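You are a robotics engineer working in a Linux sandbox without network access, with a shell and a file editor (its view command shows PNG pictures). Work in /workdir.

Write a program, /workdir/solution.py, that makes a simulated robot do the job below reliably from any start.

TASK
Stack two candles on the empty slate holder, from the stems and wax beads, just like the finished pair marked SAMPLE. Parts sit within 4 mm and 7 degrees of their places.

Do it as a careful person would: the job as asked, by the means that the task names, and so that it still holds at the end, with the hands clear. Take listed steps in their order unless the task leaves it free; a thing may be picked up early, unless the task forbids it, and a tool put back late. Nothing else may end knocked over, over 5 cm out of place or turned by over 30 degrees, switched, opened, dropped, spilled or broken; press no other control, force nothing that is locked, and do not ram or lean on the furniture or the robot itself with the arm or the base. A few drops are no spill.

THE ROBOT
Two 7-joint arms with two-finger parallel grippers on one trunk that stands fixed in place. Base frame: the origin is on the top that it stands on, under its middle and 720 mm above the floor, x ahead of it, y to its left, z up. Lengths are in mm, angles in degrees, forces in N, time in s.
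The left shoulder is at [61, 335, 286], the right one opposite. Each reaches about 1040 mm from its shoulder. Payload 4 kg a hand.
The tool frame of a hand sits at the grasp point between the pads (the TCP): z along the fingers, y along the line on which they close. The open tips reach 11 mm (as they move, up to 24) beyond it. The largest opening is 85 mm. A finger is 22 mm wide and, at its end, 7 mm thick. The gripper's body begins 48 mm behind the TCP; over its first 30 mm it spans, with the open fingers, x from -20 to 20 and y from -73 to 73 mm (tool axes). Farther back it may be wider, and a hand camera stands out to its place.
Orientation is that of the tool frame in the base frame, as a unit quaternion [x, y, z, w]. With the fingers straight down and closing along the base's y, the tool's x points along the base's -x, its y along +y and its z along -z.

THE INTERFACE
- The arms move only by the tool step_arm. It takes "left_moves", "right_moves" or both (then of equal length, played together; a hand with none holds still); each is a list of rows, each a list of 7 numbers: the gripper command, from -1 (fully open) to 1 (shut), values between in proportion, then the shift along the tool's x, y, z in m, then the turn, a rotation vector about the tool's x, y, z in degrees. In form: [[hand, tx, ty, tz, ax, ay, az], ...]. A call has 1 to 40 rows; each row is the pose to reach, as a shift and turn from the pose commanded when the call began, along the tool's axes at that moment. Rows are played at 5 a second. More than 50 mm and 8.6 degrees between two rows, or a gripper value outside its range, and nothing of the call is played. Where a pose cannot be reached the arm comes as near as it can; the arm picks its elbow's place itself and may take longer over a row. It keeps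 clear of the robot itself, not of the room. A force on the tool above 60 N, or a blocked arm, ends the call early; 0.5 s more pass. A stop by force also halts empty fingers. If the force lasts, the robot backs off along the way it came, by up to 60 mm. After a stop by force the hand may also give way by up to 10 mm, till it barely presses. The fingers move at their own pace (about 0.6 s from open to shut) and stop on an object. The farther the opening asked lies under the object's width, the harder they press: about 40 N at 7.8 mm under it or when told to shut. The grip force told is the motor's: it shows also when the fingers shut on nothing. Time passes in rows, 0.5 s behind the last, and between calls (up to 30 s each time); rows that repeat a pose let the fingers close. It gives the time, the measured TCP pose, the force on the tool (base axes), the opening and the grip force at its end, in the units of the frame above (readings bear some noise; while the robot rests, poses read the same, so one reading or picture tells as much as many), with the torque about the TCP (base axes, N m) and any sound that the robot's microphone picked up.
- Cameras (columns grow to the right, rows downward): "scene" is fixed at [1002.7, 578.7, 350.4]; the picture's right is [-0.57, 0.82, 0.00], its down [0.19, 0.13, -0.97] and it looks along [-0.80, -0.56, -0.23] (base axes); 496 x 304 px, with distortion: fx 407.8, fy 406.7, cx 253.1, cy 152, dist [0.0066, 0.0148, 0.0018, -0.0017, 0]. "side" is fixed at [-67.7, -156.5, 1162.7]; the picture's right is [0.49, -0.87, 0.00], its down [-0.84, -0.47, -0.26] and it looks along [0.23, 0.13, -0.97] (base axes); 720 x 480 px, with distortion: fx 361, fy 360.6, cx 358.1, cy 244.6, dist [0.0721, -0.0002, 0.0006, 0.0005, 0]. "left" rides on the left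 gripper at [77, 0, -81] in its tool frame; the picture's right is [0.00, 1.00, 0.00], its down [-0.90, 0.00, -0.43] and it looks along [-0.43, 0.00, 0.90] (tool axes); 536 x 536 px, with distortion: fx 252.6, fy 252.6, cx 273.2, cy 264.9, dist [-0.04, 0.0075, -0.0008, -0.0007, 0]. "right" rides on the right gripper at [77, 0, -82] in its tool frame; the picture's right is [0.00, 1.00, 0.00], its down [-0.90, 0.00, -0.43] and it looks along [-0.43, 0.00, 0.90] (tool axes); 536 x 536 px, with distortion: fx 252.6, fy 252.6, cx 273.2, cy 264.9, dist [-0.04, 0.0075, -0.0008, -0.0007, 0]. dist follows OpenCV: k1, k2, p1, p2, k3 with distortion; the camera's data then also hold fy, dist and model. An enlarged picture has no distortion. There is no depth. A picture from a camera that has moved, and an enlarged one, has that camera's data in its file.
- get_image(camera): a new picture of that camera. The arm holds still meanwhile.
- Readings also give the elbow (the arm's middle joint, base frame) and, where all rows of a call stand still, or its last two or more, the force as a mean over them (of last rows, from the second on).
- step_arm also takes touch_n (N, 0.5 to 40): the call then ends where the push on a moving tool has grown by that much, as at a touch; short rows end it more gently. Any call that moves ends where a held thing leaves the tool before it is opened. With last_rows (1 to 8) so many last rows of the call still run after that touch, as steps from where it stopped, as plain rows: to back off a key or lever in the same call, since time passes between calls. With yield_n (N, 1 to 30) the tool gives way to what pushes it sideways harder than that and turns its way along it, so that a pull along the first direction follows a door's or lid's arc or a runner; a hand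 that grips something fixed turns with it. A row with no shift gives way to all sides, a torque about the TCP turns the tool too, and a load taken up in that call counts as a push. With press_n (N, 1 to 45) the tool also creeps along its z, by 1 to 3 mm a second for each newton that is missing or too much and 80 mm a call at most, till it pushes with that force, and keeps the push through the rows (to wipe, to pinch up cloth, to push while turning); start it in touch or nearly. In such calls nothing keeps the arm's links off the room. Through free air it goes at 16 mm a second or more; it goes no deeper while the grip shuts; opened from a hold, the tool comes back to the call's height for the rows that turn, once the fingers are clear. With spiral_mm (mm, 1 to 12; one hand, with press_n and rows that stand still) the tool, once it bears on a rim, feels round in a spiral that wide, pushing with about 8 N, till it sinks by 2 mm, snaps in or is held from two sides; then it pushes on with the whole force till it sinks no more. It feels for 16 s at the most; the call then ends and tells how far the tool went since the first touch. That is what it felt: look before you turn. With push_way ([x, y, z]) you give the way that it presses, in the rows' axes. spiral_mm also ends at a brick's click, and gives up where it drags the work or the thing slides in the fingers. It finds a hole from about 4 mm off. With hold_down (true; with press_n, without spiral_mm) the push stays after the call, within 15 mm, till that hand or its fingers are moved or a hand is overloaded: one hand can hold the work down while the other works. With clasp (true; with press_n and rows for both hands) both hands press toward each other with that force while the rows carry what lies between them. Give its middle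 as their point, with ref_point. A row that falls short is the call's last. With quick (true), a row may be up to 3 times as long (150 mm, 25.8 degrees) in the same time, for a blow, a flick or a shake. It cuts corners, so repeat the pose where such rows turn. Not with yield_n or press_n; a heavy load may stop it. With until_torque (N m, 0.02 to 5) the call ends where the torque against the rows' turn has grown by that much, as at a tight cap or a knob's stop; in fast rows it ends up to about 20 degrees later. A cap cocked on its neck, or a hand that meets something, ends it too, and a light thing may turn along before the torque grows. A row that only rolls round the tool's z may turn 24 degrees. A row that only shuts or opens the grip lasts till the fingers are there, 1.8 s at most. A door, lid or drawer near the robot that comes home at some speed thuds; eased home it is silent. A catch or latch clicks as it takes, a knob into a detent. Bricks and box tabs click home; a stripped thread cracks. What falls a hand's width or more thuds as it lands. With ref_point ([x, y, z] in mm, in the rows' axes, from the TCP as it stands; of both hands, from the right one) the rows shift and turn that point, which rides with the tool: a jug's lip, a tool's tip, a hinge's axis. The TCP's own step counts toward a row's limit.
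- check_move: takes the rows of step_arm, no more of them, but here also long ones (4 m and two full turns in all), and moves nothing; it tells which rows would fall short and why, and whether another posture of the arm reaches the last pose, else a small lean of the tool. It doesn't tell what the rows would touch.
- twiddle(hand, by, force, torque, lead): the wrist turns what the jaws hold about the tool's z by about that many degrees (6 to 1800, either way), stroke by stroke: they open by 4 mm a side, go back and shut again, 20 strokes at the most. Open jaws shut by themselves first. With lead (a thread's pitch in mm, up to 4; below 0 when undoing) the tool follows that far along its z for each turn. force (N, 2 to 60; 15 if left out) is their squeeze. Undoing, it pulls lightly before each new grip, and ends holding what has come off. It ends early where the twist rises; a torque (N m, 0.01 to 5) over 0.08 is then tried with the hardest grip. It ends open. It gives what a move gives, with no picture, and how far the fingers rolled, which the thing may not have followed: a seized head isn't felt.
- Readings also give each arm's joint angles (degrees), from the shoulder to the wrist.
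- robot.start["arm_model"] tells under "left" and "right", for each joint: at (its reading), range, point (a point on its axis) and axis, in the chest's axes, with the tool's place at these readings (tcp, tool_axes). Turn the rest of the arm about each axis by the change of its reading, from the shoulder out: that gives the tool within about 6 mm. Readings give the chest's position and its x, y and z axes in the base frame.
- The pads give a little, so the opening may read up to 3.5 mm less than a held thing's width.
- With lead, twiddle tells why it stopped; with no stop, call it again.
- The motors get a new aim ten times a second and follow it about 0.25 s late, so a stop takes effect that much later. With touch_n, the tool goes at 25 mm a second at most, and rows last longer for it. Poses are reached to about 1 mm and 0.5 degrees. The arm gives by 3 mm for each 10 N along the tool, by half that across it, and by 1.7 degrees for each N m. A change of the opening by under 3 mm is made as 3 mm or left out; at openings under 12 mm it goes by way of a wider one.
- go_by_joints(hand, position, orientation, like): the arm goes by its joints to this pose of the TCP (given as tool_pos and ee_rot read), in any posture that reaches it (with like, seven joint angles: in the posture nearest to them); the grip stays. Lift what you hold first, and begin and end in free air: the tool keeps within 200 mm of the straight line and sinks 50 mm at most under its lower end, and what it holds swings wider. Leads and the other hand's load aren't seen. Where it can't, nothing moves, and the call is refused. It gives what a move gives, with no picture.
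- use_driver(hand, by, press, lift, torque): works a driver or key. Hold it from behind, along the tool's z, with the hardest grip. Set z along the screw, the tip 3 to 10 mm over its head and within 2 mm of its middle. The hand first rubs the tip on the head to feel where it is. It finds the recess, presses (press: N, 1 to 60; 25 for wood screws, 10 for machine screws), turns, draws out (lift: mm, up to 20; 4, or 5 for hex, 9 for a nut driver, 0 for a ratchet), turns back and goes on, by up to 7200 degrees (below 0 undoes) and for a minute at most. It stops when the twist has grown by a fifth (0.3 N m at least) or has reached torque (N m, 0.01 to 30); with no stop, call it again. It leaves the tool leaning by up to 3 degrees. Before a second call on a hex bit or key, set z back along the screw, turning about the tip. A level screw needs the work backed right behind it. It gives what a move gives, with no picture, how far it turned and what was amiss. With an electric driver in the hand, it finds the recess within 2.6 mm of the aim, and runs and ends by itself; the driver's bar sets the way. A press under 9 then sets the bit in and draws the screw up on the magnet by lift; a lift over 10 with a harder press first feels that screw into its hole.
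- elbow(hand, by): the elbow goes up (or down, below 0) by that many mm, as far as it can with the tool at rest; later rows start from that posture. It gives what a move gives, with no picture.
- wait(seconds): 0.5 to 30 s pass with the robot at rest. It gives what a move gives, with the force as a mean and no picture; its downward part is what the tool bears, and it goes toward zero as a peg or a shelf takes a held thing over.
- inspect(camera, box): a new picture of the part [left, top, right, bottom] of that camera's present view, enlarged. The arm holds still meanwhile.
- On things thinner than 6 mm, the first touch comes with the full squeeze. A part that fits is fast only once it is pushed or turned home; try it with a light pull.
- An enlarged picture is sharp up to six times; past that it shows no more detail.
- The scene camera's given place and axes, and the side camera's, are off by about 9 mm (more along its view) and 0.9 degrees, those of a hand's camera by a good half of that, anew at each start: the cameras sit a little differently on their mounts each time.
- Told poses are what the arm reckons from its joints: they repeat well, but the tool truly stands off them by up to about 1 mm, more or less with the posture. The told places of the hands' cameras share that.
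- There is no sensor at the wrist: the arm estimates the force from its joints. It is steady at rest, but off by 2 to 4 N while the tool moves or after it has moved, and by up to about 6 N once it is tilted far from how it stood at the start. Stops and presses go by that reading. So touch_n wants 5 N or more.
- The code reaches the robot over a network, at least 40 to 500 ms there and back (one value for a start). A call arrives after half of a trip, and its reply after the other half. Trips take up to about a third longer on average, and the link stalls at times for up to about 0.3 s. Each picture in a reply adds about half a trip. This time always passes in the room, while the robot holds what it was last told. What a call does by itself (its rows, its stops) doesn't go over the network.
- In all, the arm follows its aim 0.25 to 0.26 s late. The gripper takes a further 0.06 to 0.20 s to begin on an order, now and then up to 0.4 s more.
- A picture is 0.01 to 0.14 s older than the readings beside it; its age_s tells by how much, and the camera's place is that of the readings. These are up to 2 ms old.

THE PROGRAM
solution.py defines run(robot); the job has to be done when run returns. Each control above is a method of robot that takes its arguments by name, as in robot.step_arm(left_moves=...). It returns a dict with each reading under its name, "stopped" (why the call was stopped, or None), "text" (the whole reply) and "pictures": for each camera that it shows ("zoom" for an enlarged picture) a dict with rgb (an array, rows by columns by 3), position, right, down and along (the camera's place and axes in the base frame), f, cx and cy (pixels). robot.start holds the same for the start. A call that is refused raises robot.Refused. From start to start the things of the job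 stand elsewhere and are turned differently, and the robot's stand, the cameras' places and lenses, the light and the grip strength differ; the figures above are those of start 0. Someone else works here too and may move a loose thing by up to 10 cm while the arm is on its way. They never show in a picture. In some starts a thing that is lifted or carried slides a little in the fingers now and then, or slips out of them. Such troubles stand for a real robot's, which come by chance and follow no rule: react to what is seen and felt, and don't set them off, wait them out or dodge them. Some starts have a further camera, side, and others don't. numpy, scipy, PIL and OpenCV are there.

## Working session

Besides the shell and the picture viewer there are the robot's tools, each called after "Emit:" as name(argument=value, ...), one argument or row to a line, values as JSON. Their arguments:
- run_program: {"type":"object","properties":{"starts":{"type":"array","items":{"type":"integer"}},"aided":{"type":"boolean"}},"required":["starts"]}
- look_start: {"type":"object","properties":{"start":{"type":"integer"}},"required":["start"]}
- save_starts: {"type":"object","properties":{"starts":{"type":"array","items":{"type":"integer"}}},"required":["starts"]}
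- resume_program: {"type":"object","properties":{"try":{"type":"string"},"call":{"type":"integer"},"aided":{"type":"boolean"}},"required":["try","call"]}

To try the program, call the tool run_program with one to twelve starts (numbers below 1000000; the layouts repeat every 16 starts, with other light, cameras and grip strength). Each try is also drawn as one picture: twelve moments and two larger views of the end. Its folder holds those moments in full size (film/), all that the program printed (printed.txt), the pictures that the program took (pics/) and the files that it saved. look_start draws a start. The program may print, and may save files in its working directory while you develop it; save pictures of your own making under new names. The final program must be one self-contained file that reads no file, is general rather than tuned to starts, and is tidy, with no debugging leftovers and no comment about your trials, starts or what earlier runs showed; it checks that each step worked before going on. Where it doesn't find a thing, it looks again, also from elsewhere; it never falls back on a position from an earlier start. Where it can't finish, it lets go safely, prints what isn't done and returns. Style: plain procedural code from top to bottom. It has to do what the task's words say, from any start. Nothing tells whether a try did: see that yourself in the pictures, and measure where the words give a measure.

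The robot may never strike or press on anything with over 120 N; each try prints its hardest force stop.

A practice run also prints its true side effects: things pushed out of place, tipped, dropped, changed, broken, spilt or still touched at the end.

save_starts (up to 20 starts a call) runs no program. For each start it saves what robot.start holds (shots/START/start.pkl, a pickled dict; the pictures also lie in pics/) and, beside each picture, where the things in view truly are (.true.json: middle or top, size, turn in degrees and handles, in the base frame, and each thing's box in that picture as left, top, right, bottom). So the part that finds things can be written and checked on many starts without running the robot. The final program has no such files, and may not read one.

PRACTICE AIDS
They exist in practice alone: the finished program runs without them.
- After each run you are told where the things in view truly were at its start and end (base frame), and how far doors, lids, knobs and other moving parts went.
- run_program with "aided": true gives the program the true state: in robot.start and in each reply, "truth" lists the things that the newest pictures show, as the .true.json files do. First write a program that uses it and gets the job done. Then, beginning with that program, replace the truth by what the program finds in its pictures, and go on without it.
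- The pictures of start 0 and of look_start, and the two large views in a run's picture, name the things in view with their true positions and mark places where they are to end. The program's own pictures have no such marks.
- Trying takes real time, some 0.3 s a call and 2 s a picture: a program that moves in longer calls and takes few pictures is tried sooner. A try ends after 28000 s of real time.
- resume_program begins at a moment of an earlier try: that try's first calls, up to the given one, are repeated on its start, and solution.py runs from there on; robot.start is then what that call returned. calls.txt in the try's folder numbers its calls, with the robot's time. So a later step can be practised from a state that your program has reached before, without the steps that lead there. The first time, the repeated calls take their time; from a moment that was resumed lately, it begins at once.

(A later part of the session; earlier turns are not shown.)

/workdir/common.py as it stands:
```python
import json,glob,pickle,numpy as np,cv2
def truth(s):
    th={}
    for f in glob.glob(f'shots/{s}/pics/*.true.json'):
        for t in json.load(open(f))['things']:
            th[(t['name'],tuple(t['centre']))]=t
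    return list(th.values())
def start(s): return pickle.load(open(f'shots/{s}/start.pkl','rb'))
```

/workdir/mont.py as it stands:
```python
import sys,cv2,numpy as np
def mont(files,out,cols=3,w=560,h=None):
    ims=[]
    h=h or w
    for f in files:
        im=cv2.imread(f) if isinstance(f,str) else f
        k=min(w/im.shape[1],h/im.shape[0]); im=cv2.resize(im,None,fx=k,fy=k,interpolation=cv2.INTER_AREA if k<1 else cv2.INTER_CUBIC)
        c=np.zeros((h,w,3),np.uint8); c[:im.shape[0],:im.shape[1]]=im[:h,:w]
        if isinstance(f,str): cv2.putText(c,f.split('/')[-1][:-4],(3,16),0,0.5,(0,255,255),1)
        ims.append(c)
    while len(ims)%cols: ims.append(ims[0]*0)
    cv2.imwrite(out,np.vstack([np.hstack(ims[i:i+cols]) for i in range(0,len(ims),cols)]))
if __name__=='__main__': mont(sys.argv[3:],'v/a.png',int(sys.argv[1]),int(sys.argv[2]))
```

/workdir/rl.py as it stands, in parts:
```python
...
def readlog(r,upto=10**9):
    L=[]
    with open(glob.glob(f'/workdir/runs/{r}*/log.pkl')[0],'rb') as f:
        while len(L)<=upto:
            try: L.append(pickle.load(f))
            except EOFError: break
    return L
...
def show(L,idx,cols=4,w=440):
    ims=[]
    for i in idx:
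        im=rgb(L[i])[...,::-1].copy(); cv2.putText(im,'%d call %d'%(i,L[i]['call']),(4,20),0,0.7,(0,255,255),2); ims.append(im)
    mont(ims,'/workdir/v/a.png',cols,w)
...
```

```bash
cd /workdir && cat src/60_work*
```

```text
# ---------------------------------------------------------------- keeping track of things

def loose_names(job):
    taken = sum(job["holder"]["stacks"], []) + [held["name"] for held in job["held"].values() if held]
    return [name for name in (*STEMS, *KINDS) if name not in taken]


def at_rest(job, thing, way):
    """The thing, moved along a way to where it rests on the table, a board or the slate, if that is close."""
    points = body_of(thing)
    floors = [BOARD_TOP * over(board, BOARD, points, 2) for board in job["boards"]] + [SLATE_TOP * over(job["holder"], SLATE, points, 2)]
    gap = (points[:, 2] - np.max(floors, 0)).min()
    return dict(thing, centre=thing["centre"] - way * gap / way[2]) if abs(gap) < 4 else thing


def refit_slab(job, view, slab):
    """A board or the holder where a view shows it; None if that is not where it was, nor near there."""
    found = fit([view], slab, [6, 6, 0.5, 0, 0, 2], 4)
    if trusted(found) and found["outer"] > 0.62:
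        return dict(found, centre=found["centre"] * [1, 1, 0])
    more = {key: slab[key] for key in ("stacks", "blocks") if key in slab}
    fits = [one for one in spot_slabs(job, [view], slab["kind"], 2, **more) if norm(one["centre"] - slab["centre"]) < 125]
    for one in fits:
        if one["axes"][:, 0] @ slab["axes"][:, 0] < 0:
            one["axes"] = turn(UP, 180.0) @ one["axes"]
    found = max(filter(trusted, fits + [found]), key=grade, default=None)
    return found and dict(found, centre=found["centre"] * [1, 1, 0])


def refresh(job, view):
    """Brings the places of all things up to date with a view; tells whether it shows the holder."""
    holder_shown = False
    for slab in job["boards"] + [job["holder"]]:
        found = shown([view], slab) and refit_slab(job, view, slab)
        if found:
            if slab["kind"] == "board" and norm(found["centre"] - slab["centre"]) > 6:
                for name, thing in job["things"].items():
                    if over(slab, BOARD, thing["centre"]):
                        job["things"][name] = carried_by(seen_from(thing, slab["centre"], slab["axes"]), found["centre"], found["axes"])
            slab.update(found)
            holder_shown = slab["kind"] == "holder"
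    for name in [name for name in loose_names(job) if name in KINDS and name not in job["lost"]]:
        known = job["things"].get(name)
        found = known and shown([view], known) and best_fit([view], [known], [6, 6, 1.5, 2, 2, 0], 3)
        found = found or spot_bead(job, view, name)
        if found and (not known or 7 < norm(found["centre"] - known["centre"]) < 125):
            job["things"][name] = at_rest(job, found, found["centre"] - view["eye"])
    return holder_shown


def measure_loose(job, view, thing):
    """A loose part as an enlarged picture shows it, or None."""
    zoom = take_zoom(job, view, body_of(thing, 8))
    if bearing(thing) == "lying":
        return best_fit([view, zoom], [thing], [4, 4, 0.5, 1.5, 1.5, 3], 3)
    if bearing(thing) == "stem":
        return best_fit([view, zoom], [thing], [6, 6, 0.5, 1.5, 1.5, 0], 4, -STEM_LENGTH / 2)
    upright = dict(thing, axes=np.eye(3))
    found = best_fit([zoom], [thing, upright] + leanings(upright, 14, 6), [8, 8, 3, 8, 8, 0], 3)
    return found and at_rest(job, found, found["centre"] - view["eye"])


def measure_held(job, hand, zoom):
    """The part in the hand as an enlarged picture shows it, or None."""
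    held, (p, R) = job["held"][hand], tool_pose(job, hand)
    guess = carried_by(held, p, R)
    pivot = (p - guess["centre"]) @ guess["axes"][:, 2]
    slid = [dict(guess, centre=guess["centre"] + R @ shift) for shift in ([0, 0, 7], [7, 0, 0], [-7, 0, 0])]
    if held["kind"] == "stem":
        zoom = dict(zoom, free=np.ones_like(zoom["free"]))
        swung = [turned_about(guess, p, turn(R[:, 1], degrees)) for degrees in (-5.0, 5.0, -11.0, 11.0)]
        return best_fit([zoom], [guess] + slid + swung, [1.5, 1.5, 2, 2, 2, 0], 3, pivot)
    return best_fit([zoom], [guess] + slid + leanings(guess, 14, 6), [4, 4, 2.5, 4, 4, 0], 3)


def measure_stem(job, views, k):
    """The stem on a socket, leaning as the views show it, or None."""
    stem, pivot = candle_parts(job["holder"], k)[0], -STEM_LENGTH / 2
    guesses = [stem] + leanings(stem, 2.2, 6, pivot) + leanings(stem, 4.5, 10, pivot)
    return best_fit(views, guesses, [1, 1, 0.3, 3, 3, 0], 3, pivot)


def other_things(job):
    return [*job["things"].values(), *candle_parts(job["holder"], 0), *candle_parts(job["holder"], 1)]


def suspects(job, view, name):
    """Wherever the view shows a patch of a part's colour and size: the part as if it lay there."""
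    view = behind(view, [body_of(thing, 3) for thing in other_things(job) if thing["kind"] == "stem"])
    if name in STEMS:
        laid, headings = from_above(view, likeness(view, "pale cream"), 10), np.arange(0, 180, 4.0)
        scores = np.array([match_footprint(laid, 62, 0, STEM_RADIUS, heading) for heading in headings])
        guesses = [new_thing(name, "stem", place, 10, frame_of(turn(UP, headings[scores[:, row, column].argmax()])[:, 0]), hidden=0)
                   for place, (row, column) in peaks(scores.max(0), 3, 0.3, 110)]
    else:
        score = match_footprint(from_above(view, likeness(view, name), 15), 0, 0, SIZES[KINDS[name]][0], border=14)
        guesses = [new_thing(name, KINDS[name], place, 15) for place, _ in peaks(score, 3, 0.2, 25)]
    return [guess for guess in guesses if not by_sample(job, view, guess["centre"])
            and gap_to_blocks(np.append(guess["centre"], 0)[None], job["fixtures"] + FRAME_BLOCKS) > 0]


def pose_of(first, views, guess):
    """How a part lies that was suspected in a first view, as further views show it; or None."""
    heights = np.arange(5, 62, 5.0)
    if guess["kind"] == "stem":
        feet, tops = ([cast(first, project(first, end_of(guess, side)), z) for z in heights] for side in (-1, 1))
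        guesses = [dict(guess, centre=(foot + top) / 2, axes=frame_of(unit(top - foot))) for foot in feet for top in tops]
    else:
        guesses = [dict(guess, centre=cast(first, project(first, guess["centre"]), z)) for z in heights]
    guess = max(guesses, key=lambda one: sum(colour_share(view, one)[0] for view in views))
    if guess["kind"] == "stem":
        guesses = [dict(guess, axes=guess["axes"] * [1, side, side]) for side in (1, -1)]
        guesses = [dict(one, centre=one["centre"] + one["axes"][:, 2] * shift) for one in guesses for shift in (-4, 4, 12)]
        return max(filter(trusted, [fit(views, one, [6, 6, 4, 4, 4, 4], 5) for one in guesses]), key=grade, default=None)
    guess = dict(guess, centre=fit(views, guess, [10, 10, 6, 0, 0, 0], 8)["centre"])
    slants = [(25, 6), (55, 10), (88, 12)] + [(121, 10), (155, 5), (180, 1)] * (guess["kind"] == "cone")
    found = best_fit(views, sum([leanings(guess, degrees, count) for degrees, count in slants], [guess]), [5, 5, 5, 15, 15, 15], 5)
    return found and min(ways_up(found), key=tilt_of)


def examine(job, first, guess):
    """Looks closely from three sides at a suspected part; gives a list with the part as it lies, if it is that."""
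    views = []
    for heading in (0, 120, 240):
        for view in look_at(job, guess["centre"], 260, heading, 28):
            zoom = take_zoom(job, view, body_of(guess, 22))
            nearer = [thing for thing in other_things(job) if norm(thing["centre"] - view["eye"]) < norm(guess["centre"] - view["eye"])]
            views.append(behind(dict(zoom, slack=1.0), [body_of(thing) for thing in nearer]))
    found = len(views) > 1 and pose_of(first, views, guess)
    return [dict(at_rest(job, found, UP), examined=True)] if found else []


def find_again(job, name):
    """Looks for a part round its last place and then all over the table; tells whether it was found."""
    failures = job["searches"].get(name, 0)
    aims = [(job["lost"][name] * [1, 1, 0], 370, heading, 14) for heading in (0, 120, 240)] if name in job["lost"] else []
    views, tried = [], []
    for aim in aims + sweep_aims(120 * failures) if failures < 2 else []:
        for view in look_at(job, *aim):
            views.append(view)
            refresh(job, view)
            taken = [thing["centre"] for thing in other_things(job) if thing["kind"] == "stem"]
            found = [dict(stem, name=name) for stem in (spot_stems(views) if name in STEMS else [])
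                     if all(norm((stem["centre"] - place)[:2]) > 30 for place in taken)]
            guesses = [guess for guess in suspects(job, view, name) if all(norm(guess["centre"] - place) > 25 for place in tried)]
            if guesses and not found:
                tried.append(guesses[0]["centre"])
                found = examine(job, view, guesses[0])
                trace("! examined", guesses[0], *found)
            if found:
                job["things"][name] = found[0]
                job["lost"].pop(name, None)
            if name in job["things"]:
                return True
    job["searches"][name] = failures + 1
    return False


# ---------------------------------------------------------------- taking and seating parts

def pick_up(job, plan):
    """Measures a part from above, takes it and lifts it; tells whether the hand holds it."""
    hand, thing, name = plan["hand"], plan["thing"], plan["thing"]["name"]
    set_opening(job, hand, plan["opening"])
    if not arrive(job, hand, plan):
        return False
    view = take_view(job, hand)
    refresh(job, view)
    if norm(job["things"][name]["centre"] - thing["centre"]) > 12:
        trace(name, "has moved")
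        return False
    found = measure_loose(job, view, dict(thing, centre=job["things"][name]["centre"]))
    trace(name, hand, plan["lean"], "room %.2f" % plan["room"], "measured", found)
    coloured, free = colour_share(view, thing)
    found = found or (thing.get("examined") and coloured > 0.4 * free and thing)
    if not found:
        job["lost"][name] = job["things"].pop(name)["centre"]
        return False
    job["things"][name], planned = dict(found, examined=False), plan
    plan = plan_grasp(job, hand, job["things"][name], plan["lean"], plan)
    if plan is None or plan["room"] < planned["room"] - 0.45:
        return False
    glide(job, hand, [(plan["end"] + UP * 55, 8)], plan["R"])
    glide(job, hand, [(plan["end"] + UP * 10, 9), (plan["end"], 2.5)], plan["R"], touch_n=TOUCH)
    (p, R), width = tool_pose(job, hand), 2 * SIZES[thing["kind"]][0]
    trace("   down", p - plan["end"], job["now"]["stopped"])
    if norm(p - plan["end"]) < 3.5:
        set_opening(job, hand, width - (STEM_SQUEEZE if name in STEMS else BEAD_SQUEEZE))
        if gripping(job, hand) and abs(opening_of(job, hand) - width + 0.5) < 3:
            held = seen_from(job["things"].pop(name), p, R)
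            job["held"][hand], job["last grasp"] = dict(held, centre=held["centre"] * [1, 0, 1], hidden=0), plan
        else:
            set_opening(job, hand, plan["opening"])
    glide(job, hand, [(p + UP * 30, 5), (p + UP * 75, 12)])
    trace("   held", opening_of(job, hand), "force", job["now"][hand + "_grip_force"], "asked", (1 - job["grip"][hand]) * 42.5)
    return not lost_hold(job, hand)


def let_go(job, hand):
    held, job["held"][hand] = job["held"][hand], None
    set_opening(job, hand, 2 * SIZES[held["kind"]][0] + (20 if held["kind"] == "stem" else 12))


def lower_onto(job, hand, entry, seat, drop):
    """Lowers the held part, upright, through the entry down to its seat; gives how far its foot stays above that."""
    held, (_, R) = job["held"][hand], tool_pose(job, hand)
    R = Rotation.align_vectors([UP], [R @ held["axes"][:, 2]])[0].as_matrix() @ R
    foot, goal = R @ end_of(held, -1), end_of(seat, -1)
    if held["kind"] == "stem":
        ways = [(entry - UP * 6, 1.5), (goal - UP * 3, 2)]
    else:
        centred = np.append(goal[:2], entry[2] - 30)
        ways = [(entry - UP * 21, 2.2), (centred, 3), (goal + UP * min(drop + 6, centred[2] - goal[2]), 12), (goal + UP * drop, 2)]
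    if glide(job, hand, [(entry + UP * 8 - foot, 9)], R) and not lost_hold(job, hand):
        glide(job, hand, [(place - foot, step) for place, step in ways], R, touch_n=TOUCH)
    above = (tool_pose(job, hand)[0] + foot - goal)[2]
    if drop + 4 < above < entry[2] - goal[2] - (8 if held["kind"] == "stem" else 24) and not lost_hold(job, hand):
        glide(job, hand, [(goal + UP * drop - foot, 3)], R, touch_n=TOUCH + 3)
        above = (tool_pose(job, hand)[0] + foot - goal)[2]
    return above


def seat_part(job, hand, k):
    """Puts the held stem into a socket or the held bead over its stem, and lets go; tells whether it did."""
    names, plan, confirmed = job["holder"]["stacks"][k], None, False
    for _ in range(7):
        held = job["held"][hand]
        plan = held and (plan or plan_seating(job, hand, held, k))
        there = plan and arrive(job, hand, plan)
        if lost_hold(job, hand) or not plan:
            return False
        if not there:
            plan = None
            continue
        view, (p, R), socket = take_view(job, hand), tool_pose(job, hand), sockets_of(job["holder"])[k]
        cover = [body_of(carried_by(held, p, R), 2)]
        in_view = refresh(job, behind(view, cover))
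        if norm(sockets_of(job["holder"])[k] - socket) > 5:
            trace("   holder has moved", in_view, job["holder"])
            plan = None
            continue
        seat, entry = seated(job["holder"], k, names + [held["name"]]), sockets_of(job["holder"])[k]
        around = ring(STEM_PLAY + 6, CANDLE_TOP - SOCKET_TOP if names else 0)[:, :3]
        zoom = take_zoom(job, view, np.vstack([body_of(carried_by(held, p, R), 6), entry + around]))
        found = measure_held(job, hand, zoom)
        if found:
            job["held"][hand], cover = seen_from(found, p, R), [body_of(found, 1)]
        stem = names and measure_stem(job, [behind(view, cover), behind(zoom, cover)], k)
        trace("   in hand", found, "stem", stem, "socket", entry, in_view, "drop", plan["drop"])
        located = stem if names else in_view or confirmed
        if not located:
            confirmed = find_holder(job, hand)
        if not (found and located) or tilt_of(found) > 12:
            plan = None
            continue
        entry = end_of(stem, 1) if names else entry
        above = lower_onto(job, hand, entry, seat, plan["drop"])
        trace("   lowered", above, job["now"]["stopped"])
        home = not lost_hold(job, hand) and above < max(plan["drop"] + 4, CANDLE_TOP - end_of(seat, -1)[2] - 35 if names else 0)
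        if home:
            let_go(job, hand)
        clear = plan["start"] + UP * (0 if names or not home else 30)
        glide(job, hand, [(np.append(tool_pose(job, hand)[0][:2], clear[2]), 11), (clear, 14)])
        if home or job["held"][hand] is None:
            return check_seat(job, hand, k, seat)
    return False


def find_holder(job, hand):
    """Looks for the holder round its last place; tells whether it was found."""
    for heading in (0, 120, 240):
        for view in look_at(job, job["holder"]["centre"], 420, heading, 14, [hand]):
            if refresh(job, view):
                return True
    return False


def check_seat(job, hand, k, seat):
    """Looks whether a part sits where it was let go, and enters it on its socket if so, else as fallen."""
    name, stack = seat["name"], job["holder"]["stacks"][k]
    job["lost"].pop(name, None)
    stack.append(name)
    for heading in (None, 0, 120, 240):
        for view in [take_view(job, hand)] if heading is None else look_at(job, seat["centre"], 280, heading, 40, [hand]):
            refresh(job, view)
            if name in STEMS:
                found = measure_stem(job, [view], k)
            else:
                found = fit([view], candle_parts(job["holder"], k)[-1], [5, 5, 2, 2, 2, 0], 5)
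                found = found if found["outer"] > 0.45 and found["colour"] > 0.3 and norm(found["centre"] - seat["centre"]) < 12 else None
            trace("   check", found)
            if found:
                return True
    job["lost"][stack.pop()] = seat["centre"] * [1, 1, 0]
    return False


def free_spots(job):
    """Places on the bare table with room all round, the roomiest near the holder first."""
    cells = np.concatenate([GRID, np.zeros(GRID.shape[:2] + (2,))], 2)[:, :, None]
    free = job["bare"] & ON_TABLE & (gap_to_blocks(cells, FRAME_BLOCKS + obstacles(job) + ground(job)[1:]) > 0)
    room = cv2.distanceTransform(free.astype(np.uint8), cv2.DIST_L2, 3) * CELL
    worth = (room > 42) * (np.minimum(room, 70) + 100 - norm(GRID - job["holder"]["centre"][:2]) / 12)
    return [place for place, _ in peaks(worth, 10, 0, 90)]


def plan_setting_down(job, hand, held, posture=None):
    """The best way to put a held bead on the bare table, as nearly upright as the hand can get it there; or None."""
    down, plans = -held["axes"][:, 2], []
    for lean in (52, 28):
        righted = dict(held, axes=turn(np.cross(down, UP), max(angle_between(down, UP) - lean, 0)) @ held["axes"])
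        height = ((held["centre"] - body_of(held)) @ righted["axes"][:, 2]).max()
        for rank, spot in enumerate(free_spots(job)):
            plan = plan_placing(job, hand, righted, np.append(spot, height), 70, 0, posture=posture)
            plans += [dict(plan, worth=plan["worth"] - rank / 10)] if plan else []
            if plan and plan["room"] > 0.8:
                break
        if plans:
            return max(plans, key=lambda plan: plan["worth"])
    return None


def set_down(job, hand):
    """Puts a held bead down gently in the open; a stem, or a bead that finds no room, goes back to where it was."""
    plans = [job["held"][hand]["name"] in KINDS and plan_setting_down(job, hand, job["held"][hand]), job["last grasp"]]
    plan = next((plan for plan in plans if plan and job["held"][hand] and arrive(job, hand, plan)), None)
    if not lost_hold(job, hand):
        held, (p, R) = job["held"][hand], tool_pose(job, hand)
        end = plan["end"] if plan else p - UP * body_of(carried_by(held, p, R))[:, 2].min()
        glide(job, hand, [(end + UP * 30, 10), (end, 2.5)], touch_n=TOUCH)
        job["lost"][held["name"]] = carried_by(held, *tool_pose(job, hand))["centre"]
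        trace("! set down", held["name"], job["lost"][held["name"]], tool_pose(job, hand)[0] - end)
        let_go(job, hand)
        glide(job, hand, [(p, 10)])


def plan_clearing(job, name):
    """A grasp from which a bead that cannot be seated directly can be set down in the open, or None."""
    thing = job["things"][name]
    grasps = [plan_grasp(job, hand, one, lean) for lean in CLEARING_LEANS[bearing(thing)] for hand in HANDS for one in ways_up(thing)]
    for grasp in sorted(filter(None, grasps), key=lambda grasp: max(abs(grasp["lean"]) - 50, 0) / 40 - grasp["worth"]):
        placing = plan_setting_down(job, grasp["hand"], grasp["held"], grasp["posture"])
        if placing and route_cost(job, grasp, placing) < np.inf:
            return grasp
    return None


# ---------------------------------------------------------------- the job

def next_parts(job):
    """What may be seated next, as (name, socket): the stems first, then each candle's beads from the bottom up."""
    stacks = job["holder"]["stacks"]
    stems = [(name, k) for name in STEMS for k in (0, 1) if not stacks[k] and name in loose_names(job)]
    return stems + [(order[len(stack) - 1], k) for k, (stack, order) in enumerate(zip(stacks, job["orders"])) if 0 < len(stack) <= len(order)]


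def add_part(job):
    """One try at seating the next part, or else at making room for it; tells whether there is any use in going on."""
    wanted = [(name, k) for name, k in next_parts(job) if name in job["things"] or find_again(job, name)]
    for name, k in wanted:
        grasp = plan_transfer(job, name, k)
        if grasp:
            if pick_up(job, grasp):
                seat_part(job, grasp["hand"], k)
            return True
    places = np.array([job["things"][name]["centre"] for name, _ in wanted]).reshape(-1, 3)
    distances = {name: norm(places - bead["centre"]).min(initial=999) for name, bead in job["things"].items() if name in KINDS}
    for name in sorted(distances, key=distances.get):
        grasp = distances[name] < 100 and plan_clearing(job, name)
        if grasp:
            pick_up(job, grasp)
            return True
    return False


def new_job(robot):
    start = robot.start
    job = dict(robot=robot, now=start, random=np.random.default_rng(0), things={}, lost={}, searches={}, boards=[], sample=[],
               holder=None, orders=[], fixtures=[[0, 0, 0, 2000, 2000, 0, 0, CANDLE_TOP + 3]],
               arms={}, mounts={}, mount_error={}, gain={}, grip={}, held={})
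    for hand in HANDS:
        picture, (p, R) = start["pictures"][hand], tool_pose(job, hand)
        job["mounts"][hand] = (picture["position"] - p) @ R, R.T @ np.column_stack([picture[key] for key in ("right", "down", "along")])
        job["arms"][hand], job["mount_error"][hand], job["gain"][hand] = read_arm(start, hand), np.zeros(6), np.ones(3)
        job["grip"][hand], job["held"][hand] = -1.0, None
    return job


def run(robot):
    job = new_job(robot)
    if survey(job):
        print("The sample shows, from the bottom up:", job["orders"])
        for _ in range(45):
            try:
                if not next_parts(job) or not add_part(job):
                    break
            except robot.Refused as refusal:
                print("A move was refused:", refusal)
            for hand in HANDS:
                if job["held"][hand]:
                    set_down(job, hand)
        left = loose_names(job)
        print("Not done, these parts are not seated: " + ", ".join(left) if left else "Both candles are stacked.")
    else:
        print("Not done: the sample could not be read or the empty holder was not found.")
    for hand in HANDS:
        park(job, hand)
```

```bash
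cd /workdir && cat drophook.py devhooks.py build.sh ev.py rl.py; ls runs | tail -20
```

```text
# ---- dev: parts are dropped on purpose
_call2 = call
_RNG = np.random.default_rng(); _DROPS = {}; _DROP_P = 0.35; _DROP_MAX = 1
def call(job, name, **a):
    hand = a.get("hand"); held = name == "go_by_joints" and job["held"][hand]
    if held and gripping(job, hand) and _DROPS.get(held["name"], 0) < _DROP_MAX:
        _DROPS[held["name"]] = _DROPS.get(held["name"], 0) + 1
        if _RNG.random() < (0.8 if held["kind"] == "stem" else _DROP_P):
            q0, q1, f = joints(job, hand), np.array(a["like"]), _RNG.uniform(0.15, 0.75)
            q = q0 + (q1 - q0) * f
            P, R = forward(job["arms"][hand], np.array([q, q + (q1 - q0) * 0.02]))[:2]
            _call2(job, name, hand=hand, position=P[0].tolist(), like=q.tolist(), orientation=Rotation.from_matrix(R[0]).as_quat().tolist())
            way = unit(P[1] - P[0]) @ R[0] * _RNG.uniform(0.006, 0.016); spin = unit(_RNG.normal(size=3)) * 8
            g = job["grip"][hand]
            _call2(job, "step_arm", **{hand + "_moves": [[g - 0.3 * (k > 1), *(way * k), *(spin * k)] for k in (1, 2, 3, 4, 4, 4, 4)] + [[g, *(way * 4), *(spin * 4)]] * 3})
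            trace("! dropped on purpose", held["name"], tool_pose(job, hand)[0])
    return _call2(job, name, **a)


# ---- development hooks (not part of the final program)
import pickle, time, copy
_LOG = None
def _fmt(a):
    if isinstance(a, dict) and "centre" in a:
        t = [x for x in _TRUTH if x["name"].startswith("wax stem" if a["kind"] == "stem" else a["name"])]
        t = min(t, key=lambda x: norm(np.array(x["centre"]) - a["centre"])) if t else None
        return "<%s t%.1f%s %s>" % (np.round(a["centre"], 1).tolist(), tilt_of(a), " err%s t%d" % (np.round(a["centre"] - t["centre"], 1).tolist(), t["tilt"]) if t else "",
                                     "/".join("%.2f" % a[k] for k in ("seen", "outer", "inner", "colour") if k in a))
    if isinstance(a, np.ndarray): return str(np.round(a, 1).tolist())
    if isinstance(a, float): return "%.1f" % a
    return str(a)[:110]
_TRUTH = []; _N = [0, 0, 0.0]
def trace(*a):
    with open("trace.txt", "a") as f: print("[%d|%d|%.0f]" % tuple(_N), *map(_fmt, a), file=f)
_call = call
def call(job, name, **arguments):
    global _LOG, _TRUTH
    _N[0] += 1
    reply = _call(job, name, **arguments)
    _N[2] = job["now"]["time_s"]
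    if name in ("get_image", "inspect"):
        _LOG = _LOG or open("log.pkl", "wb")
        pic = dict(reply["pictures"]["zoom" if name == "inspect" else arguments["camera"]]); pic["rgb"] = cv2.imencode(".png", np.asarray(pic["rgb"]))[1]
        _TRUTH = reply.get("truth") or (_TRUTH if name == "inspect" else [])
        state = {k: v for k, v in job.items() if k not in ("robot", "bare")}; state["now"] = {k: v for k, v in job["now"].items() if k not in ("pictures", "truth")}
        pickle.dump(dict(name=name, hand=arguments["camera"], pic=pic, truth=_TRUTH, job=state, call=_N[0]), _LOG); _LOG.flush(); _N[1] += 1
    return reply

_run = run
def run(robot):
    _run(robot)
    T = {}
    for cam in ("scene",):
        for t in robot.get_image(camera=cam).get("truth") or []: T[(t["name"], tuple(t["centre"]))] = t
    H = [t for t in T.values() if "holder" in t["name"]]
    if H:
        S = np.array(H[0]["centre"][:2]) + np.outer([-58, 58], turn(UP, H[0]["yaw"])[:2, 0])
        parts = [t for t in T.values() if "wax" in t["name"]]
        print("TRUTH n", len(parts), "worst off %.1f" % max(norm(S - t["centre"][:2]).min() for t in parts), "tilt", max(t["tilt"] for t in parts), "z", sorted(int(t["centre"][2]) for t in parts))
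#!/bin/bash
cd /workdir; cat src/*.py devhooks.py "$@" > solution.py; python -c "import ast;ast.parse(open('solution.py').read())"; wc -l solution.py
import sys,glob,re,os
for d in sorted(glob.glob(f'/workdir/runs/{sys.argv[1]}*')):
    if not os.path.exists(d+'/trace.txt'): continue
    out=[]
    for l in open(d+'/trace.txt'):
        l=l.rstrip(); odd=any(k in l for k in ('moved','refused','off course','measured None','in hand None','stem None','check None','!'))
        for m in re.finditer(r't([\d.]+) err\[([^\]]*)\] t(\d+)',l):
            e=[float(x) for x in m[2].split(',')]
            if (e[0]**2+e[1]**2)**.5>2.8 or abs(e[2])>3 or abs(float(m[1])-int(m[3]))>3.5: odd=True
        m=re.search(r'lowered (\S+)',l)
        if m and not -3<float(m[1])<7: odd=True
        if 'down' in l and 'stopped' in l: odd=True
        m=re.search(r'held (\S+)',l)
        if m and float(m[1])<6: odd=True
        if odd: out.append(l[:215])
    print('==',os.path.basename(d),len(out)); print('\n'.join(out[:int(sys.argv[2]) if len(sys.argv)>2 else 12]))
exec(open('/workdir/vis.py').read())
def readlog(r,upto=10**9):
    L=[]
    with open(glob.glob(f'/workdir/runs/{r}*/log.pkl')[0],'rb') as f:
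        while len(L)<=upto:
            try: L.append(pickle.load(f))
            except EOFError: break
    return L
def rgb(l): return cv2.imdecode(l['pic']['rgb'],1)
def view_of(l): return make_view(l['job'],l['hand'],dict(l['pic'],rgb=rgb(l)))
def show(L,idx,cols=4,w=440):
    ims=[]
    for i in idx:
        im=rgb(L[i])[...,::-1].copy(); cv2.putText(im,'%d call %d'%(i,L[i]['call']),(4,20),0,0.7,(0,255,255),2); ims.append(im)
    mont(ims,'/workdir/v/a.png',cols,w)
if __name__=='__main__' and sys.argv[0].endswith('rl.py'):
    idx=[i for a in sys.argv[2:] for i in (range(int(a.split('-')[0]),int(a.split('-')[1])+1) if '-' in a else [int(a)])]
    show(readlog(sys.argv[1],max(idx)),idx,4 if len(idx)>6 or len(idx)==4 else min(3,len(idx)),400)
018_start0
018_start1
018_start2
018_start3
018_start5
018_start6
019_start4
020_start2
021_start4
022_start2
023_start2
024_start2
025_start4
025_start7
025_start8
025_start9
026_start10
026_start11
026_start12
026_start13
```

```bash
cd /workdir && cut -c1-260 runs/026_start13/trace.txt | head -120
```

```text
[44|13|159] first stem right 20 room 1.00 measured <[-180.2, -303.2, 78.8] t0.2 err[-0.2, 0.8, -0.2] t0 1.00/0.85/0.81/1.00>
[46|13|165]    down [0.8, 0.6, 0.0] None
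[48|13|169]    held 9.9 force 7.9 asked 7.3
[50|13|175] ! dropped on purpose first stem [-94.3, -215.8, 181.9]
[51|13|178] ! lost first stem [-44.9, -203.4, 179.3] None
[78|20|239] ! examined <[-130.0, -292.5, 10.0] t90.0 err[2.0, 5.5, -1.0] t90 > <[-131.8, -298.2, 11.1] t90.1 err[0.2, -0.2, 0.1] t90 1.00/0.93/0.73/1.00>
[86|22|260] first stem right 42 room 1.00 measured <[-132.6, -296.9, 11.0] t89.8 err[-0.6, 1.1, 0.0] t90 1.00/0.95/0.88/1.00>
[88|22|266]    down [0.1, 0.0, 0.7] None
[90|22|270]    held 9.7 force 9.6 asked 7.3
[99|24|287]    in hand None stem [] socket [134.2, -157.8, 34.0] True drop 0.0
[101|26|287]    in hand None stem [] socket [134.3, -158.0, 34.0] True drop 0.0
[103|28|287]    in hand <[150.8, -159.2, 131.1] t7.9 err[-6.2, 4.8, 2.1] t1 1.00/0.86/0.38/0.90> stem [] socket [134.4, -158.3, 34.0] True drop 0.0
[105|28|294]    lowered 18.5 stopped in row 8 (right hand): the force on the tool changed by as much as was asked; the commanded pose now l
[109|30|297]    in hand <[159.4, -163.1, 128.9] t3.6 err[3.4, 0.9, -0.1] t1 1.00/0.76/0.31/0.41> stem [] socket [134.5, -158.1, 34.0] True drop 0.0
[111|30|301]    lowered 17.8 stopped in row 9 (right hand): the force on the tool changed by as much as was asked; the commanded pose now l
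[115|32|304]    in hand <[159.2, -162.5, 129.9] t4.0 err[3.2, 1.5, -0.1] t1 1.00/0.70/0.27/0.40> stem [] socket [135.2, -158.1, 34.0] True drop 0.0
[117|32|309]    lowered 17.8 stopped in row 8 (right hand): the force on the tool changed by as much as was asked; the commanded pose now l
[121|34|311]    in hand None stem [] socket [134.6, -158.3, 34.0] True drop 0.0
[124|36|314]    in hand <[157.7, -165.3, 128.6] t2.8 err[5.7, -0.3, -0.4] t3 1.00/0.56/0.27/0.32> stem [] socket [134.5, -158.0, 34.0] True drop 0.0
[126|36|318]    lowered 17.6 stopped in row 9 (right hand): the force on the tool changed by as much as was asked; the commanded pose now l
[133|36|336] ! set down first stem [-133.4, -297.0, 16.8] [0.5, 0.3, 1.3]
[151|43|378] ! examined <[-130.0, -292.5, 10.0] t90.0 err[1.0, 2.5, -1.0] t90 > <[-131.3, -294.8, 11.1] t90.1 err[-0.3, 0.2, 0.1] t90 0.99/0.91/0.64/1.00>
[161|45|399] first stem right 42 room 0.37 measured <[-132.1, -294.2, 10.8] t89.8 err[-1.1, 0.8, -0.2] t90 1.00/0.96/0.96/1.00>
[163|45|405]    down [0.5, -0.2, 0.9] None
[165|45|408]    held 7.3 force 0.0 asked 7.3
[165|45|408] ! lost first stem [-145.1, -348.2, 55.5] stopped in row 6 (right hand): the held thing left the tool; the commanded pose is now the measured one
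[181|52|448] ! examined <[-127.5, -287.5, 10.0] t90.0 err[3.5, 8.5, -1.0] t90 > <[-130.9, -296.0, 11.1] t90.1 err[0.1, -0.0, 0.1] t90 1.00/0.90/0.77/1.00>
[189|54|472] first stem right 70 room 0.11 measured <[-131.4, -295.5, 10.6] t89.6 err[-0.4, 0.5, -0.4] t90 1.00/0.97/0.92/1.00>
[191|54|478]    down [-0.7, 0.7, 0.3] None
[193|54|482]    held 8.8 force 28.7 asked 7.3
[201|56|501]    in hand <[132.8, -137.3, 127.3] t0.6 err[-0.2, -1.3, -1.7] t1 1.00/0.64/0.96/0.79> stem [] socket [136.9, -157.2, 34.0] False drop 0.0
[207|57|514] refused it found no way there; nothing moved [44.0, 27.0, -40.0, 114.0, 11.0, 77.0, 34.0]
[213|59|530]    in hand None stem [] socket [135.4, -158.1, 34.0] False drop 0.0
[215|61|530]    in hand None stem [] socket [135.4, -158.1, 34.0] False drop 0.0
[217|63|530]    in hand None stem [] socket [135.4, -158.1, 34.0] False drop 0.0
[219|65|530]    in hand None stem [] socket [135.4, -158.1, 34.0] False drop 0.0
[221|67|530]    in hand None stem [] socket [135.4, -158.1, 34.0] False drop 0.0
[223|69|530]    in hand None stem [] socket [135.4, -158.1, 34.0] False drop 0.0
[228|69|558] ! set down first stem [-131.8, -293.9, 9.9] [0.2, 0.2, 0.9]
[257|76|635] ! examined <[-130.0, -292.5, 10.0] t90.0 err[1.0, 3.5, -1.0] t90 > <[-131.0, -295.7, 11.1] t90.0 err[-0.0, 0.3, 0.1] t90 0.99/0.92/0.67/1.00>
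[263|78|654] first stem right 70 room 0.40 measured <[-131.8, -295.2, 10.6] t89.6 err[-0.8, 0.8, -0.4] t90 1.00/0.94/0.92/1.00>
[265|78|660]    down [-0.3, -0.5, -0.4] None
[267|78|664]    held 8.8 force 28.9 asked 7.3
[272|80|680]    in hand <[134.0, -137.8, 127.5] t0.7 err[-1.0, -0.8, -1.5] t0 1.00/0.69/0.96/0.81> stem [] socket [137.2, -158.0, 34.0] False drop 0.0
[274|80|685] refused it found no way there; nothing moved [57.0, -9.0, -75.0, 119.0, 21.0, 79.0, -122.0]
[278|81|690] refused it found no way there; nothing moved [34.0, 34.0, -35.0, 115.0, 10.0, 63.0, -17.0]
[288|83|712]    in hand None stem [] socket [135.3, -157.9, 34.0] False drop 0.0
[290|85|712]    in hand None stem [] socket [135.3, -157.9, 34.0] False drop 0.0
[292|87|712]    in hand <[150.5, -147.0, 127.5] t3.0 err[-1.5, -1.0, -3.5] t4 1.00/0.79/0.92/0.36> stem [] socket [135.3, -157.9, 34.0] False drop 0.0
[294|87|721]    lowered -3.2 None
[297|88|725]    check <[136.0, -156.8, 89.0] t0.4 err[2.0, 2.2, -0.0] t1 1.00/0.89/0.89/0.76>
[305|90|739] second stem left 20 room 1.00 measured <[304.3, 179.6, 78.9] t1.0 err[0.3, -0.4, -0.1] t0 1.00/0.72/0.42/1.00>
[307|90|745]    down [-0.1, 0.5, -0.3] None
[309|90|750]    held 9.7 force 26.0 asked 7.3
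[311|90|754] ! dropped on purpose second stem [257.1, 53.8, 194.0]
[312|90|757] ! lost second stem [154.2, -41.4, 180.6] None
[339|97|846] ! examined <[275.0, 117.5, 10.0] t90.0 err[0.0, -5.5, -1.0] t90 > <[275.5, 124.0, 11.0] t90.0 err[0.5, 1.0, 0.0] t90 0.96/0.93/0.65/0.99>
[347|99|863] second stem right 70 room 0.15 measured <[275.7, 123.2, 11.1] t89.3 err[0.7, 0.2, 0.1] t90 1.00/0.89/0.77/0.98>
[349|99|868]    down [0.2, -0.3, 0.7] None
[351|99|873]    held 9.7 force 26.9 asked 7.3
[355|101|882]    in hand <[147.1, -32.6, 134.8] t2.2 err[0.1, 0.4, 5.8] t1 1.00/0.68/0.44/0.32> stem [] socket [128.0, -43.1, 34.0] False drop 0.0
[365|104|918]    in hand <[149.4, -37.6, 123.1] t1.9 err[0.4, 0.4, -0.9] t2 1.00/0.64/0.92/0.42> stem [] socket [128.8, -42.5, 34.0] False drop 0.0
[367|104|925]    lowered -0.4 None
[370|105|929]    check <[128.2, -41.6, 89.0] t1.3 err[1.2, 0.4, -0.0] t1 1.00/0.90/0.90/0.97>
[375|107|937] blue right 32 room 1.00 measured <[479.9, 118.6, 8.0] t0.1 err[0.9, 0.6, 0.0] t0 1.00/0.89/0.87/1.00>
[377|107|942]    down [0.4, 0.0, 0.7] None
[379|107|946]    held 49.9 force 17.1 asked 46.0
[383|109|951]    in hand <[180.7, -128.0, 182.7] t0.3 err[-0.3, 1.0, -1.3] t0 0.76/1.00/0.92/1.00> stem <[134.5, -157.9, 89.0] t0.5 err[-0.5, 0.1, -0.0] t0 1.00/0.83/0.50/0.87> socket [135.3, -158.1, 34.0] True drop 0.0
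[385|109|963]    lowered -0.0 None
[388|110|969]    check <[135.5, -159.5, 41.4] t1.3 err[-0.5, 0.5, -0.6] t0 1.00/0.94/0.64/0.85>
[395|112|983] pink right 32 room 1.00 measured <[-201.6, -409.7, 14.0] t0.1 err[-0.6, 0.3, 0.0] t0 1.00/1.00/0.84/0.95>
[397|112|989]    down [-0.2, 0.1, 0.3] None
[399|112|993]    held 35.2 force 19.7 asked 32.0
[405|114|1004]    in hand <[182.6, -129.3, 190.0] t0.0 err[-0.4, 0.7, -0.0] t0 0.67/1.00/1.00/0.98> stem <[136.8, -161.4, 88.6] t4.6 err[0.8, 0.6, -0.4] t4 1.00/0.90/0.50/0.91> socket [135.3, -157.8, 34.0] True drop 0.0
[407|114|1015]    lowered -0.2 None
[410|115|1020]    check <[135.0, -157.7, 64.0] t1.2 err[-0.0, 0.3, -0.0] t0 1.00/1.00/0.79/0.81>
[421|117|1042] yellow left 32 room 1.00 measured <[-79.2, -135.1, 12.8] t13.9 err[0.8, -0.1, -0.2] t14 1.00/1.00/1.00/1.00>
[423|117|1047]    down [-0.1, 0.3, -0.1] None
[425|117|1052]    held 44.9 force 17.0 asked 41.0
[429|119|1057]    in hand <[189.1, -148.6, 185.1] t0.5 err[0.1, 0.4, -0.9] t1 0.71/1.00/1.00/1.00> stem <[135.0, -159.0, 89.0] t0.3 err[0.0, 0.0, -0.0] t0 1.00/0.90/0.46/0.81> socket [135.1, -158.8, 34.0] True drop 0.0
[431|119|1067]    lowered 0.4 None
[434|120|1072]    check <[134.3, -158.9, 88.1] t0.9 err[0.3, -0.9, 0.1] t0 1.00/1.00/0.79/0.80>
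[439|122|1078] green left 32 room 1.00 measured <[148.3, 87.0, 14.6] t15.3 err[1.3, -1.0, -0.4] t15 1.00/1.00/1.00/1.00>
[441|122|1084]    down [0.1, -0.2, -0.2] None
[443|122|1088]    held 31.9 force 17.4 asked 29.0
[447|124|1093]    in hand <[169.0, -115.6, 186.1] t0.2 err[-0.0, 0.4, 0.1] t0 0.61/1.00/1.00/0.95> stem <[134.9, -159.1, 88.9] t0.6 err[-0.1, -0.1, -0.1] t0 1.00/0.83/0.38/0.99> socket [135.4, -158.9, 34.0] True drop 0.0
[449|124|1103]    lowered -0.3 None
[452|125|1108]    check <[134.8, -159.3, 109.1] t0.9 err[0.8, -0.3, 0.1] t0 1.00/0.94/0.79/0.85>
[459|127|1122] red left 32 room 1.00 measured <[-127.0, -464.1, 13.0] t0.1 err[-1.0, 0.9, 0.0] t0 1.00/1.00/0.82/1.00>
[461|127|1129]    down [0.1, -0.2, -0.6] None
[463|127|1133]    held 38.1 force 16.8 asked 34.0
[465|127|1139] ! dropped on purpose red [-147.9, -399.2, 138.3]
[472|129|1154]    in hand None stem <[135.6, -159.0, 89.0] t0.4 err[0.6, -0.0, -0.0] t0 1.00/0.86/0.65/0.95> socket [135.7, -158.8, 34.0] True drop 0.0
[474|131|1154]    in hand None stem <[135.4, -159.0, 89.0] t0.2 err[0.4, -0.0, -0.0] t0 1.00/0.85/0.69/0.70> socket [135.6, -158.8, 34.0] True drop 0.0
[476|133|1154]    in hand None stem <[135.5, -159.0, 89.0] t0.2 err[0.5, -0.0, -0.0] t0 1.00/0.86/0.73/1.00> socket [135.5, -158.8, 34.0] True drop 0.0
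[478|135|1154]    in hand None stem <[135.8, -159.0, 89.0] t0.5 err[0.8, -0.0, -0.0] t0 1.00/0.87/0.62/0.68> socket [135.5, -158.7, 34.0] True drop 0.0
[480|137|1154]    in hand None stem <[135.7, -159.0, 89.0] t0.5 err[0.7, 0.0, -0.0] t0 1.00/0.88/0.62/0.67> socket [135.5, -158.8, 34.0] True drop 0.0
[482|139|1154]    in hand None stem <[135.6, -159.0, 89.0] t0.4 err[0.6, 0.0, -0.0] t0 1.00/0.88/0.62/0.92> socket [135.5, -158.8, 34.0] True drop 0.0
[484|141|1154]    in hand None stem <[135.6, -159.0, 89.0] t0.5 err[0.6, -0.0, -0.0] t0 1.00/0.87/0.62/0.57> socket [135.5, -158.8, 34.0] True drop 0.0
[487|141|1170] ! set down red [250.5, -119.4, 14.6] [0.5, 0.6, 1.6]
[508|148|1212] ! examined <[262.5, -230.0, 15.0] t0.0 err[404.5, 176.0, -2.0] t14 >
[535|157|1286] ! examined <[312.5, -180.0, 15.0] t0.0 err[454.5, 226.0, -2.0] t14 >
[559|164|1371] ! examined <[395.0, -97.5, 15.0] t0.0 err[537.0, 308.5, -2.0] t14 >
[583|170|1446] refused it found no way there; nothing moved [51.0, 21.0, -91.0, 69.0, 48.0, 59.0, -39.0]
[595|172|1460] ! examined <[-137.5, -400.0, 15.0] t0.0 err[4.5, 6.0, -2.0] t14 > <[-142.0, -405.6, 16.7] t13.8 err[0.0, 0.4, -0.3] t14 1.00/0.82/0.93/0.99>
[610|174|1505] red right 32 room 1.00 measured <[-143.1, -405.4, 16.6] t13.6 err[-1.1, 0.6, -0.4] t14 1.00/1.00/0.99/1.00>
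[612|174|1510]    down [-1.0, -0.1, 0.3] None
[614|174|1515]    held 37.6 force 17.1 asked 34.0
[620|176|1534]    in hand <[105.2, -113.3, 189.8] t1.8 err[-0.8, -0.3, 0.8] t2 0.74/1.00/0.93/0.80> stem <[134.8, -159.1, 89.0] t0.6 err[-0.2, -0.1, 0.0] t0 1.00/0.92/0.81/0.95> socket [135.2, -158.1, 34.0] True drop 0.0
[622|176|1542]    lowered 0.6 None
[625|177|1546]    check <[134.8, -157.9, 132.7] t1.8 err[-1.2, 0.1, -0.3] t0 1.00/0.99/0.93/1.00>
[632|179|1570] purple right 32 room 1.00 measured <[-3.6, -198.9, 16.1] t0.4 err[-0.6, 0.1, 0.1] t0 1.00/1.00/0.97/1.00>
[634|179|1576]    down [0.6, -0.4, 0.2] None
[636|179|1580]    held 44.4 force 17.5 asked 41.0
[638|179|1585] ! dropped on purpose purple [42.1, -226.0, 170.1]
[639|179|1587] ! lost purple [31.5, -219.9, 158.8] None
[661|186|1625] ! examined <[47.5, -230.0, 15.0] t0.0 err[-0.5, 0.0, 2.0] t14 > <[48.0, -230.0, 12.9] t14.5 err[-0.0, 0.0, -0.1] t14 1.00/0.98/0.94/1.00>
[667|188|1638] purple right 25 room 0.72 measured <[47.2, -230.3, 12.9] t14.3 err[-0.8, -0.3, -0.1] t14 1.00/0.99/0.87/1.00>
[669|188|1644]    down [0.0, 0.1, -0.4] None
[671|188|1648]    held 44.9 force 17.4 asked 41.0
```

```bash
cd /workdir && cat vis.py; python - <<'E'
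exec(open('rl.py').read().split("if __name__")[0])
L=readlog('026_start13',141)
for i in (126,127,128,129,131,140):
    j=L[i]['job']; print(i,{k:v for k,v in j['now'].items() if 'opening' in k or 'grip' in k},j['grip'],j['now'].get('stopped'))
show(L,[22,23,25,27,29,55,57,58,79,86,100,103],4,400)
E
sed -n 460,470p runs/026_start13/calls.txt | cut -c1-250
```

```text
import sys,time,pickle,glob,os
for f in sorted(glob.glob('/workdir/src/[0-8]*.py')): exec(compile(open(f).read(),f,'exec'))
from common import *
from mont import mont
np.set_printoptions(suppress=True,linewidth=200,precision=2)
def trace(*a): print(*a)
def vjob(): return dict(gain=dict(left=np.ones(3),right=np.ones(3)),mount_error=dict(left=np.zeros(6),right=np.zeros(6)))
def load(s,job=None):
    job=job or vjob(); L=pickle.load(open(glob.glob(f'/workdir/runs/01[1-9]_start{s}/log.pkl')[0],'rb')); V=[]
    for l in L:
        job['now']=l['now']; v=make_view(job,l['hand'],l['full']); v['truth']=l['truth']; V.append(v)
    return job,V
def bgr(v):
    return (cv2.cvtColor(v['lab'],cv2.COLOR_Lab2BGR)*1.5*255).clip(0,255).astype(np.uint8)
def bead(n,c,axis=UP): return dict(name=n,kind=KINDS[n],centre=np.array(c,float),axes=frame_of(axis))
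def tilt(f): return float(angle_between(f['axes'][:,2],UP))
def crop(v,fits,size=40,out=240,text='',at=None):
    fits=fits if isinstance(fits,list) else [fits]; at=fits[0]['centre'] if at is None else at
    c=project(v,at); w=size*v['f']/((at-v['eye'])@v['axes'][:,2]); k=out/2/w
    M=np.array([[k,0,out/2-k*c[0]],[0,k,out/2-k*c[1]]]); im=cv2.warpAffine((bgr(v)*(0.8+0.2*v['free'][...,None])).astype(np.uint8),M,(out,out),flags=cv2.INTER_CUBIC)
    for f in fits:
      for e,colour in contours(f,(v['eye']-f['centre'])@f['axes'],v['f']/((f['centre']-v['eye'])@v['axes'][:,2])>2.6):
        for p in project(v,f['centre']+e[:,:3]@f['axes'].T):
            q=(M@[*p,1]*16).astype(int); cv2.circle(im,q,9,(255,0,255) if f['name'] not in('purple','pink') else (0,255,255),-1,cv2.LINE_AA,4)
    cv2.putText(im,text,(2,12),0,0.42,(255,255,255),1); return im
def load_aided(r):
    job=vjob(); L=pickle.load(open(f'/workdir/runs/{r}/log.pkl','rb'))
    for l in L:
        c=l['full']; A=np.column_stack([c['right'],c['down'],c['along']])
        import dev
        R=A@dev.CAM_R.T; n=l['name']; w=10 if 'stem' in n else 2*SIZES[KINDS[n]][0]
        job['now']={l['hand']+'_tool_pos':c['position']-R@dev.CAM_P,l['hand']+'_ee_rot':Rotation.from_matrix(R).as_quat(),l['hand']+'_opening':w+(0 if l['tag'] in('held','above','lost') else 13)}
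        l['v']=make_view(job,l['hand'],c); l['z']=make_view(job,l['hand'],l['zoom'])
    return L
def truths(V):
    T={}
    for v in V:
        for t in v['truth']: T[t['name'].split()[0] if 'stem' not in t['name'] else 'stem%d'%(t['centre'][0]>0)]=t
    return T
126 {'left_opening': 51.3, 'left_grip_force': 0.0, 'right_opening': 48.0, 'right_grip_force': 0.0} {'left': -0.19999999999999996, 'right': -0.12941176470588234} None
127 {'left_opening': 47.3, 'left_grip_force': 0.1, 'right_opening': 48.0, 'right_grip_force': 0.1} {'left': 0.19999999999999996, 'right': -0.12941176470588234} None
128 {'left_opening': 47.3, 'left_grip_force': 0.1, 'right_opening': 48.0, 'right_grip_force': 0.1} {'left': 0.19999999999999996, 'right': -0.12941176470588234} None
129 {'left_opening': 47.3, 'left_grip_force': 0.1, 'right_opening': 48.0, 'right_grip_force': 0.1} {'left': 0.19999999999999996, 'right': -0.12941176470588234} None
131 {'left_opening': 47.3, 'left_grip_force': 0.1, 'right_opening': 48.0, 'right_grip_force': 0.1} {'left': 0.19999999999999996, 'right': -0.12941176470588234} None
140 {'left_opening': 47.3, 'left_grip_force': 0.1, 'right_opening': 48.0, 'right_grip_force': 0.1} {'left': 0.19999999999999996, 'right': -0.12941176470588234} None
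460 1133.1 s step_arm
461 1137.0 s go_by_joints
462 1138.7 s step_arm
463 1141.4 s go_by_joints
464 1146.6 s go_by_joints
465 1149.0 s go_by_joints
466 1151.3 s go_by_joints
467 1153.8 s go_by_joints
468 1154.0 s get_image
469 1154.4 s inspect
470 1155.0 s get_image
```

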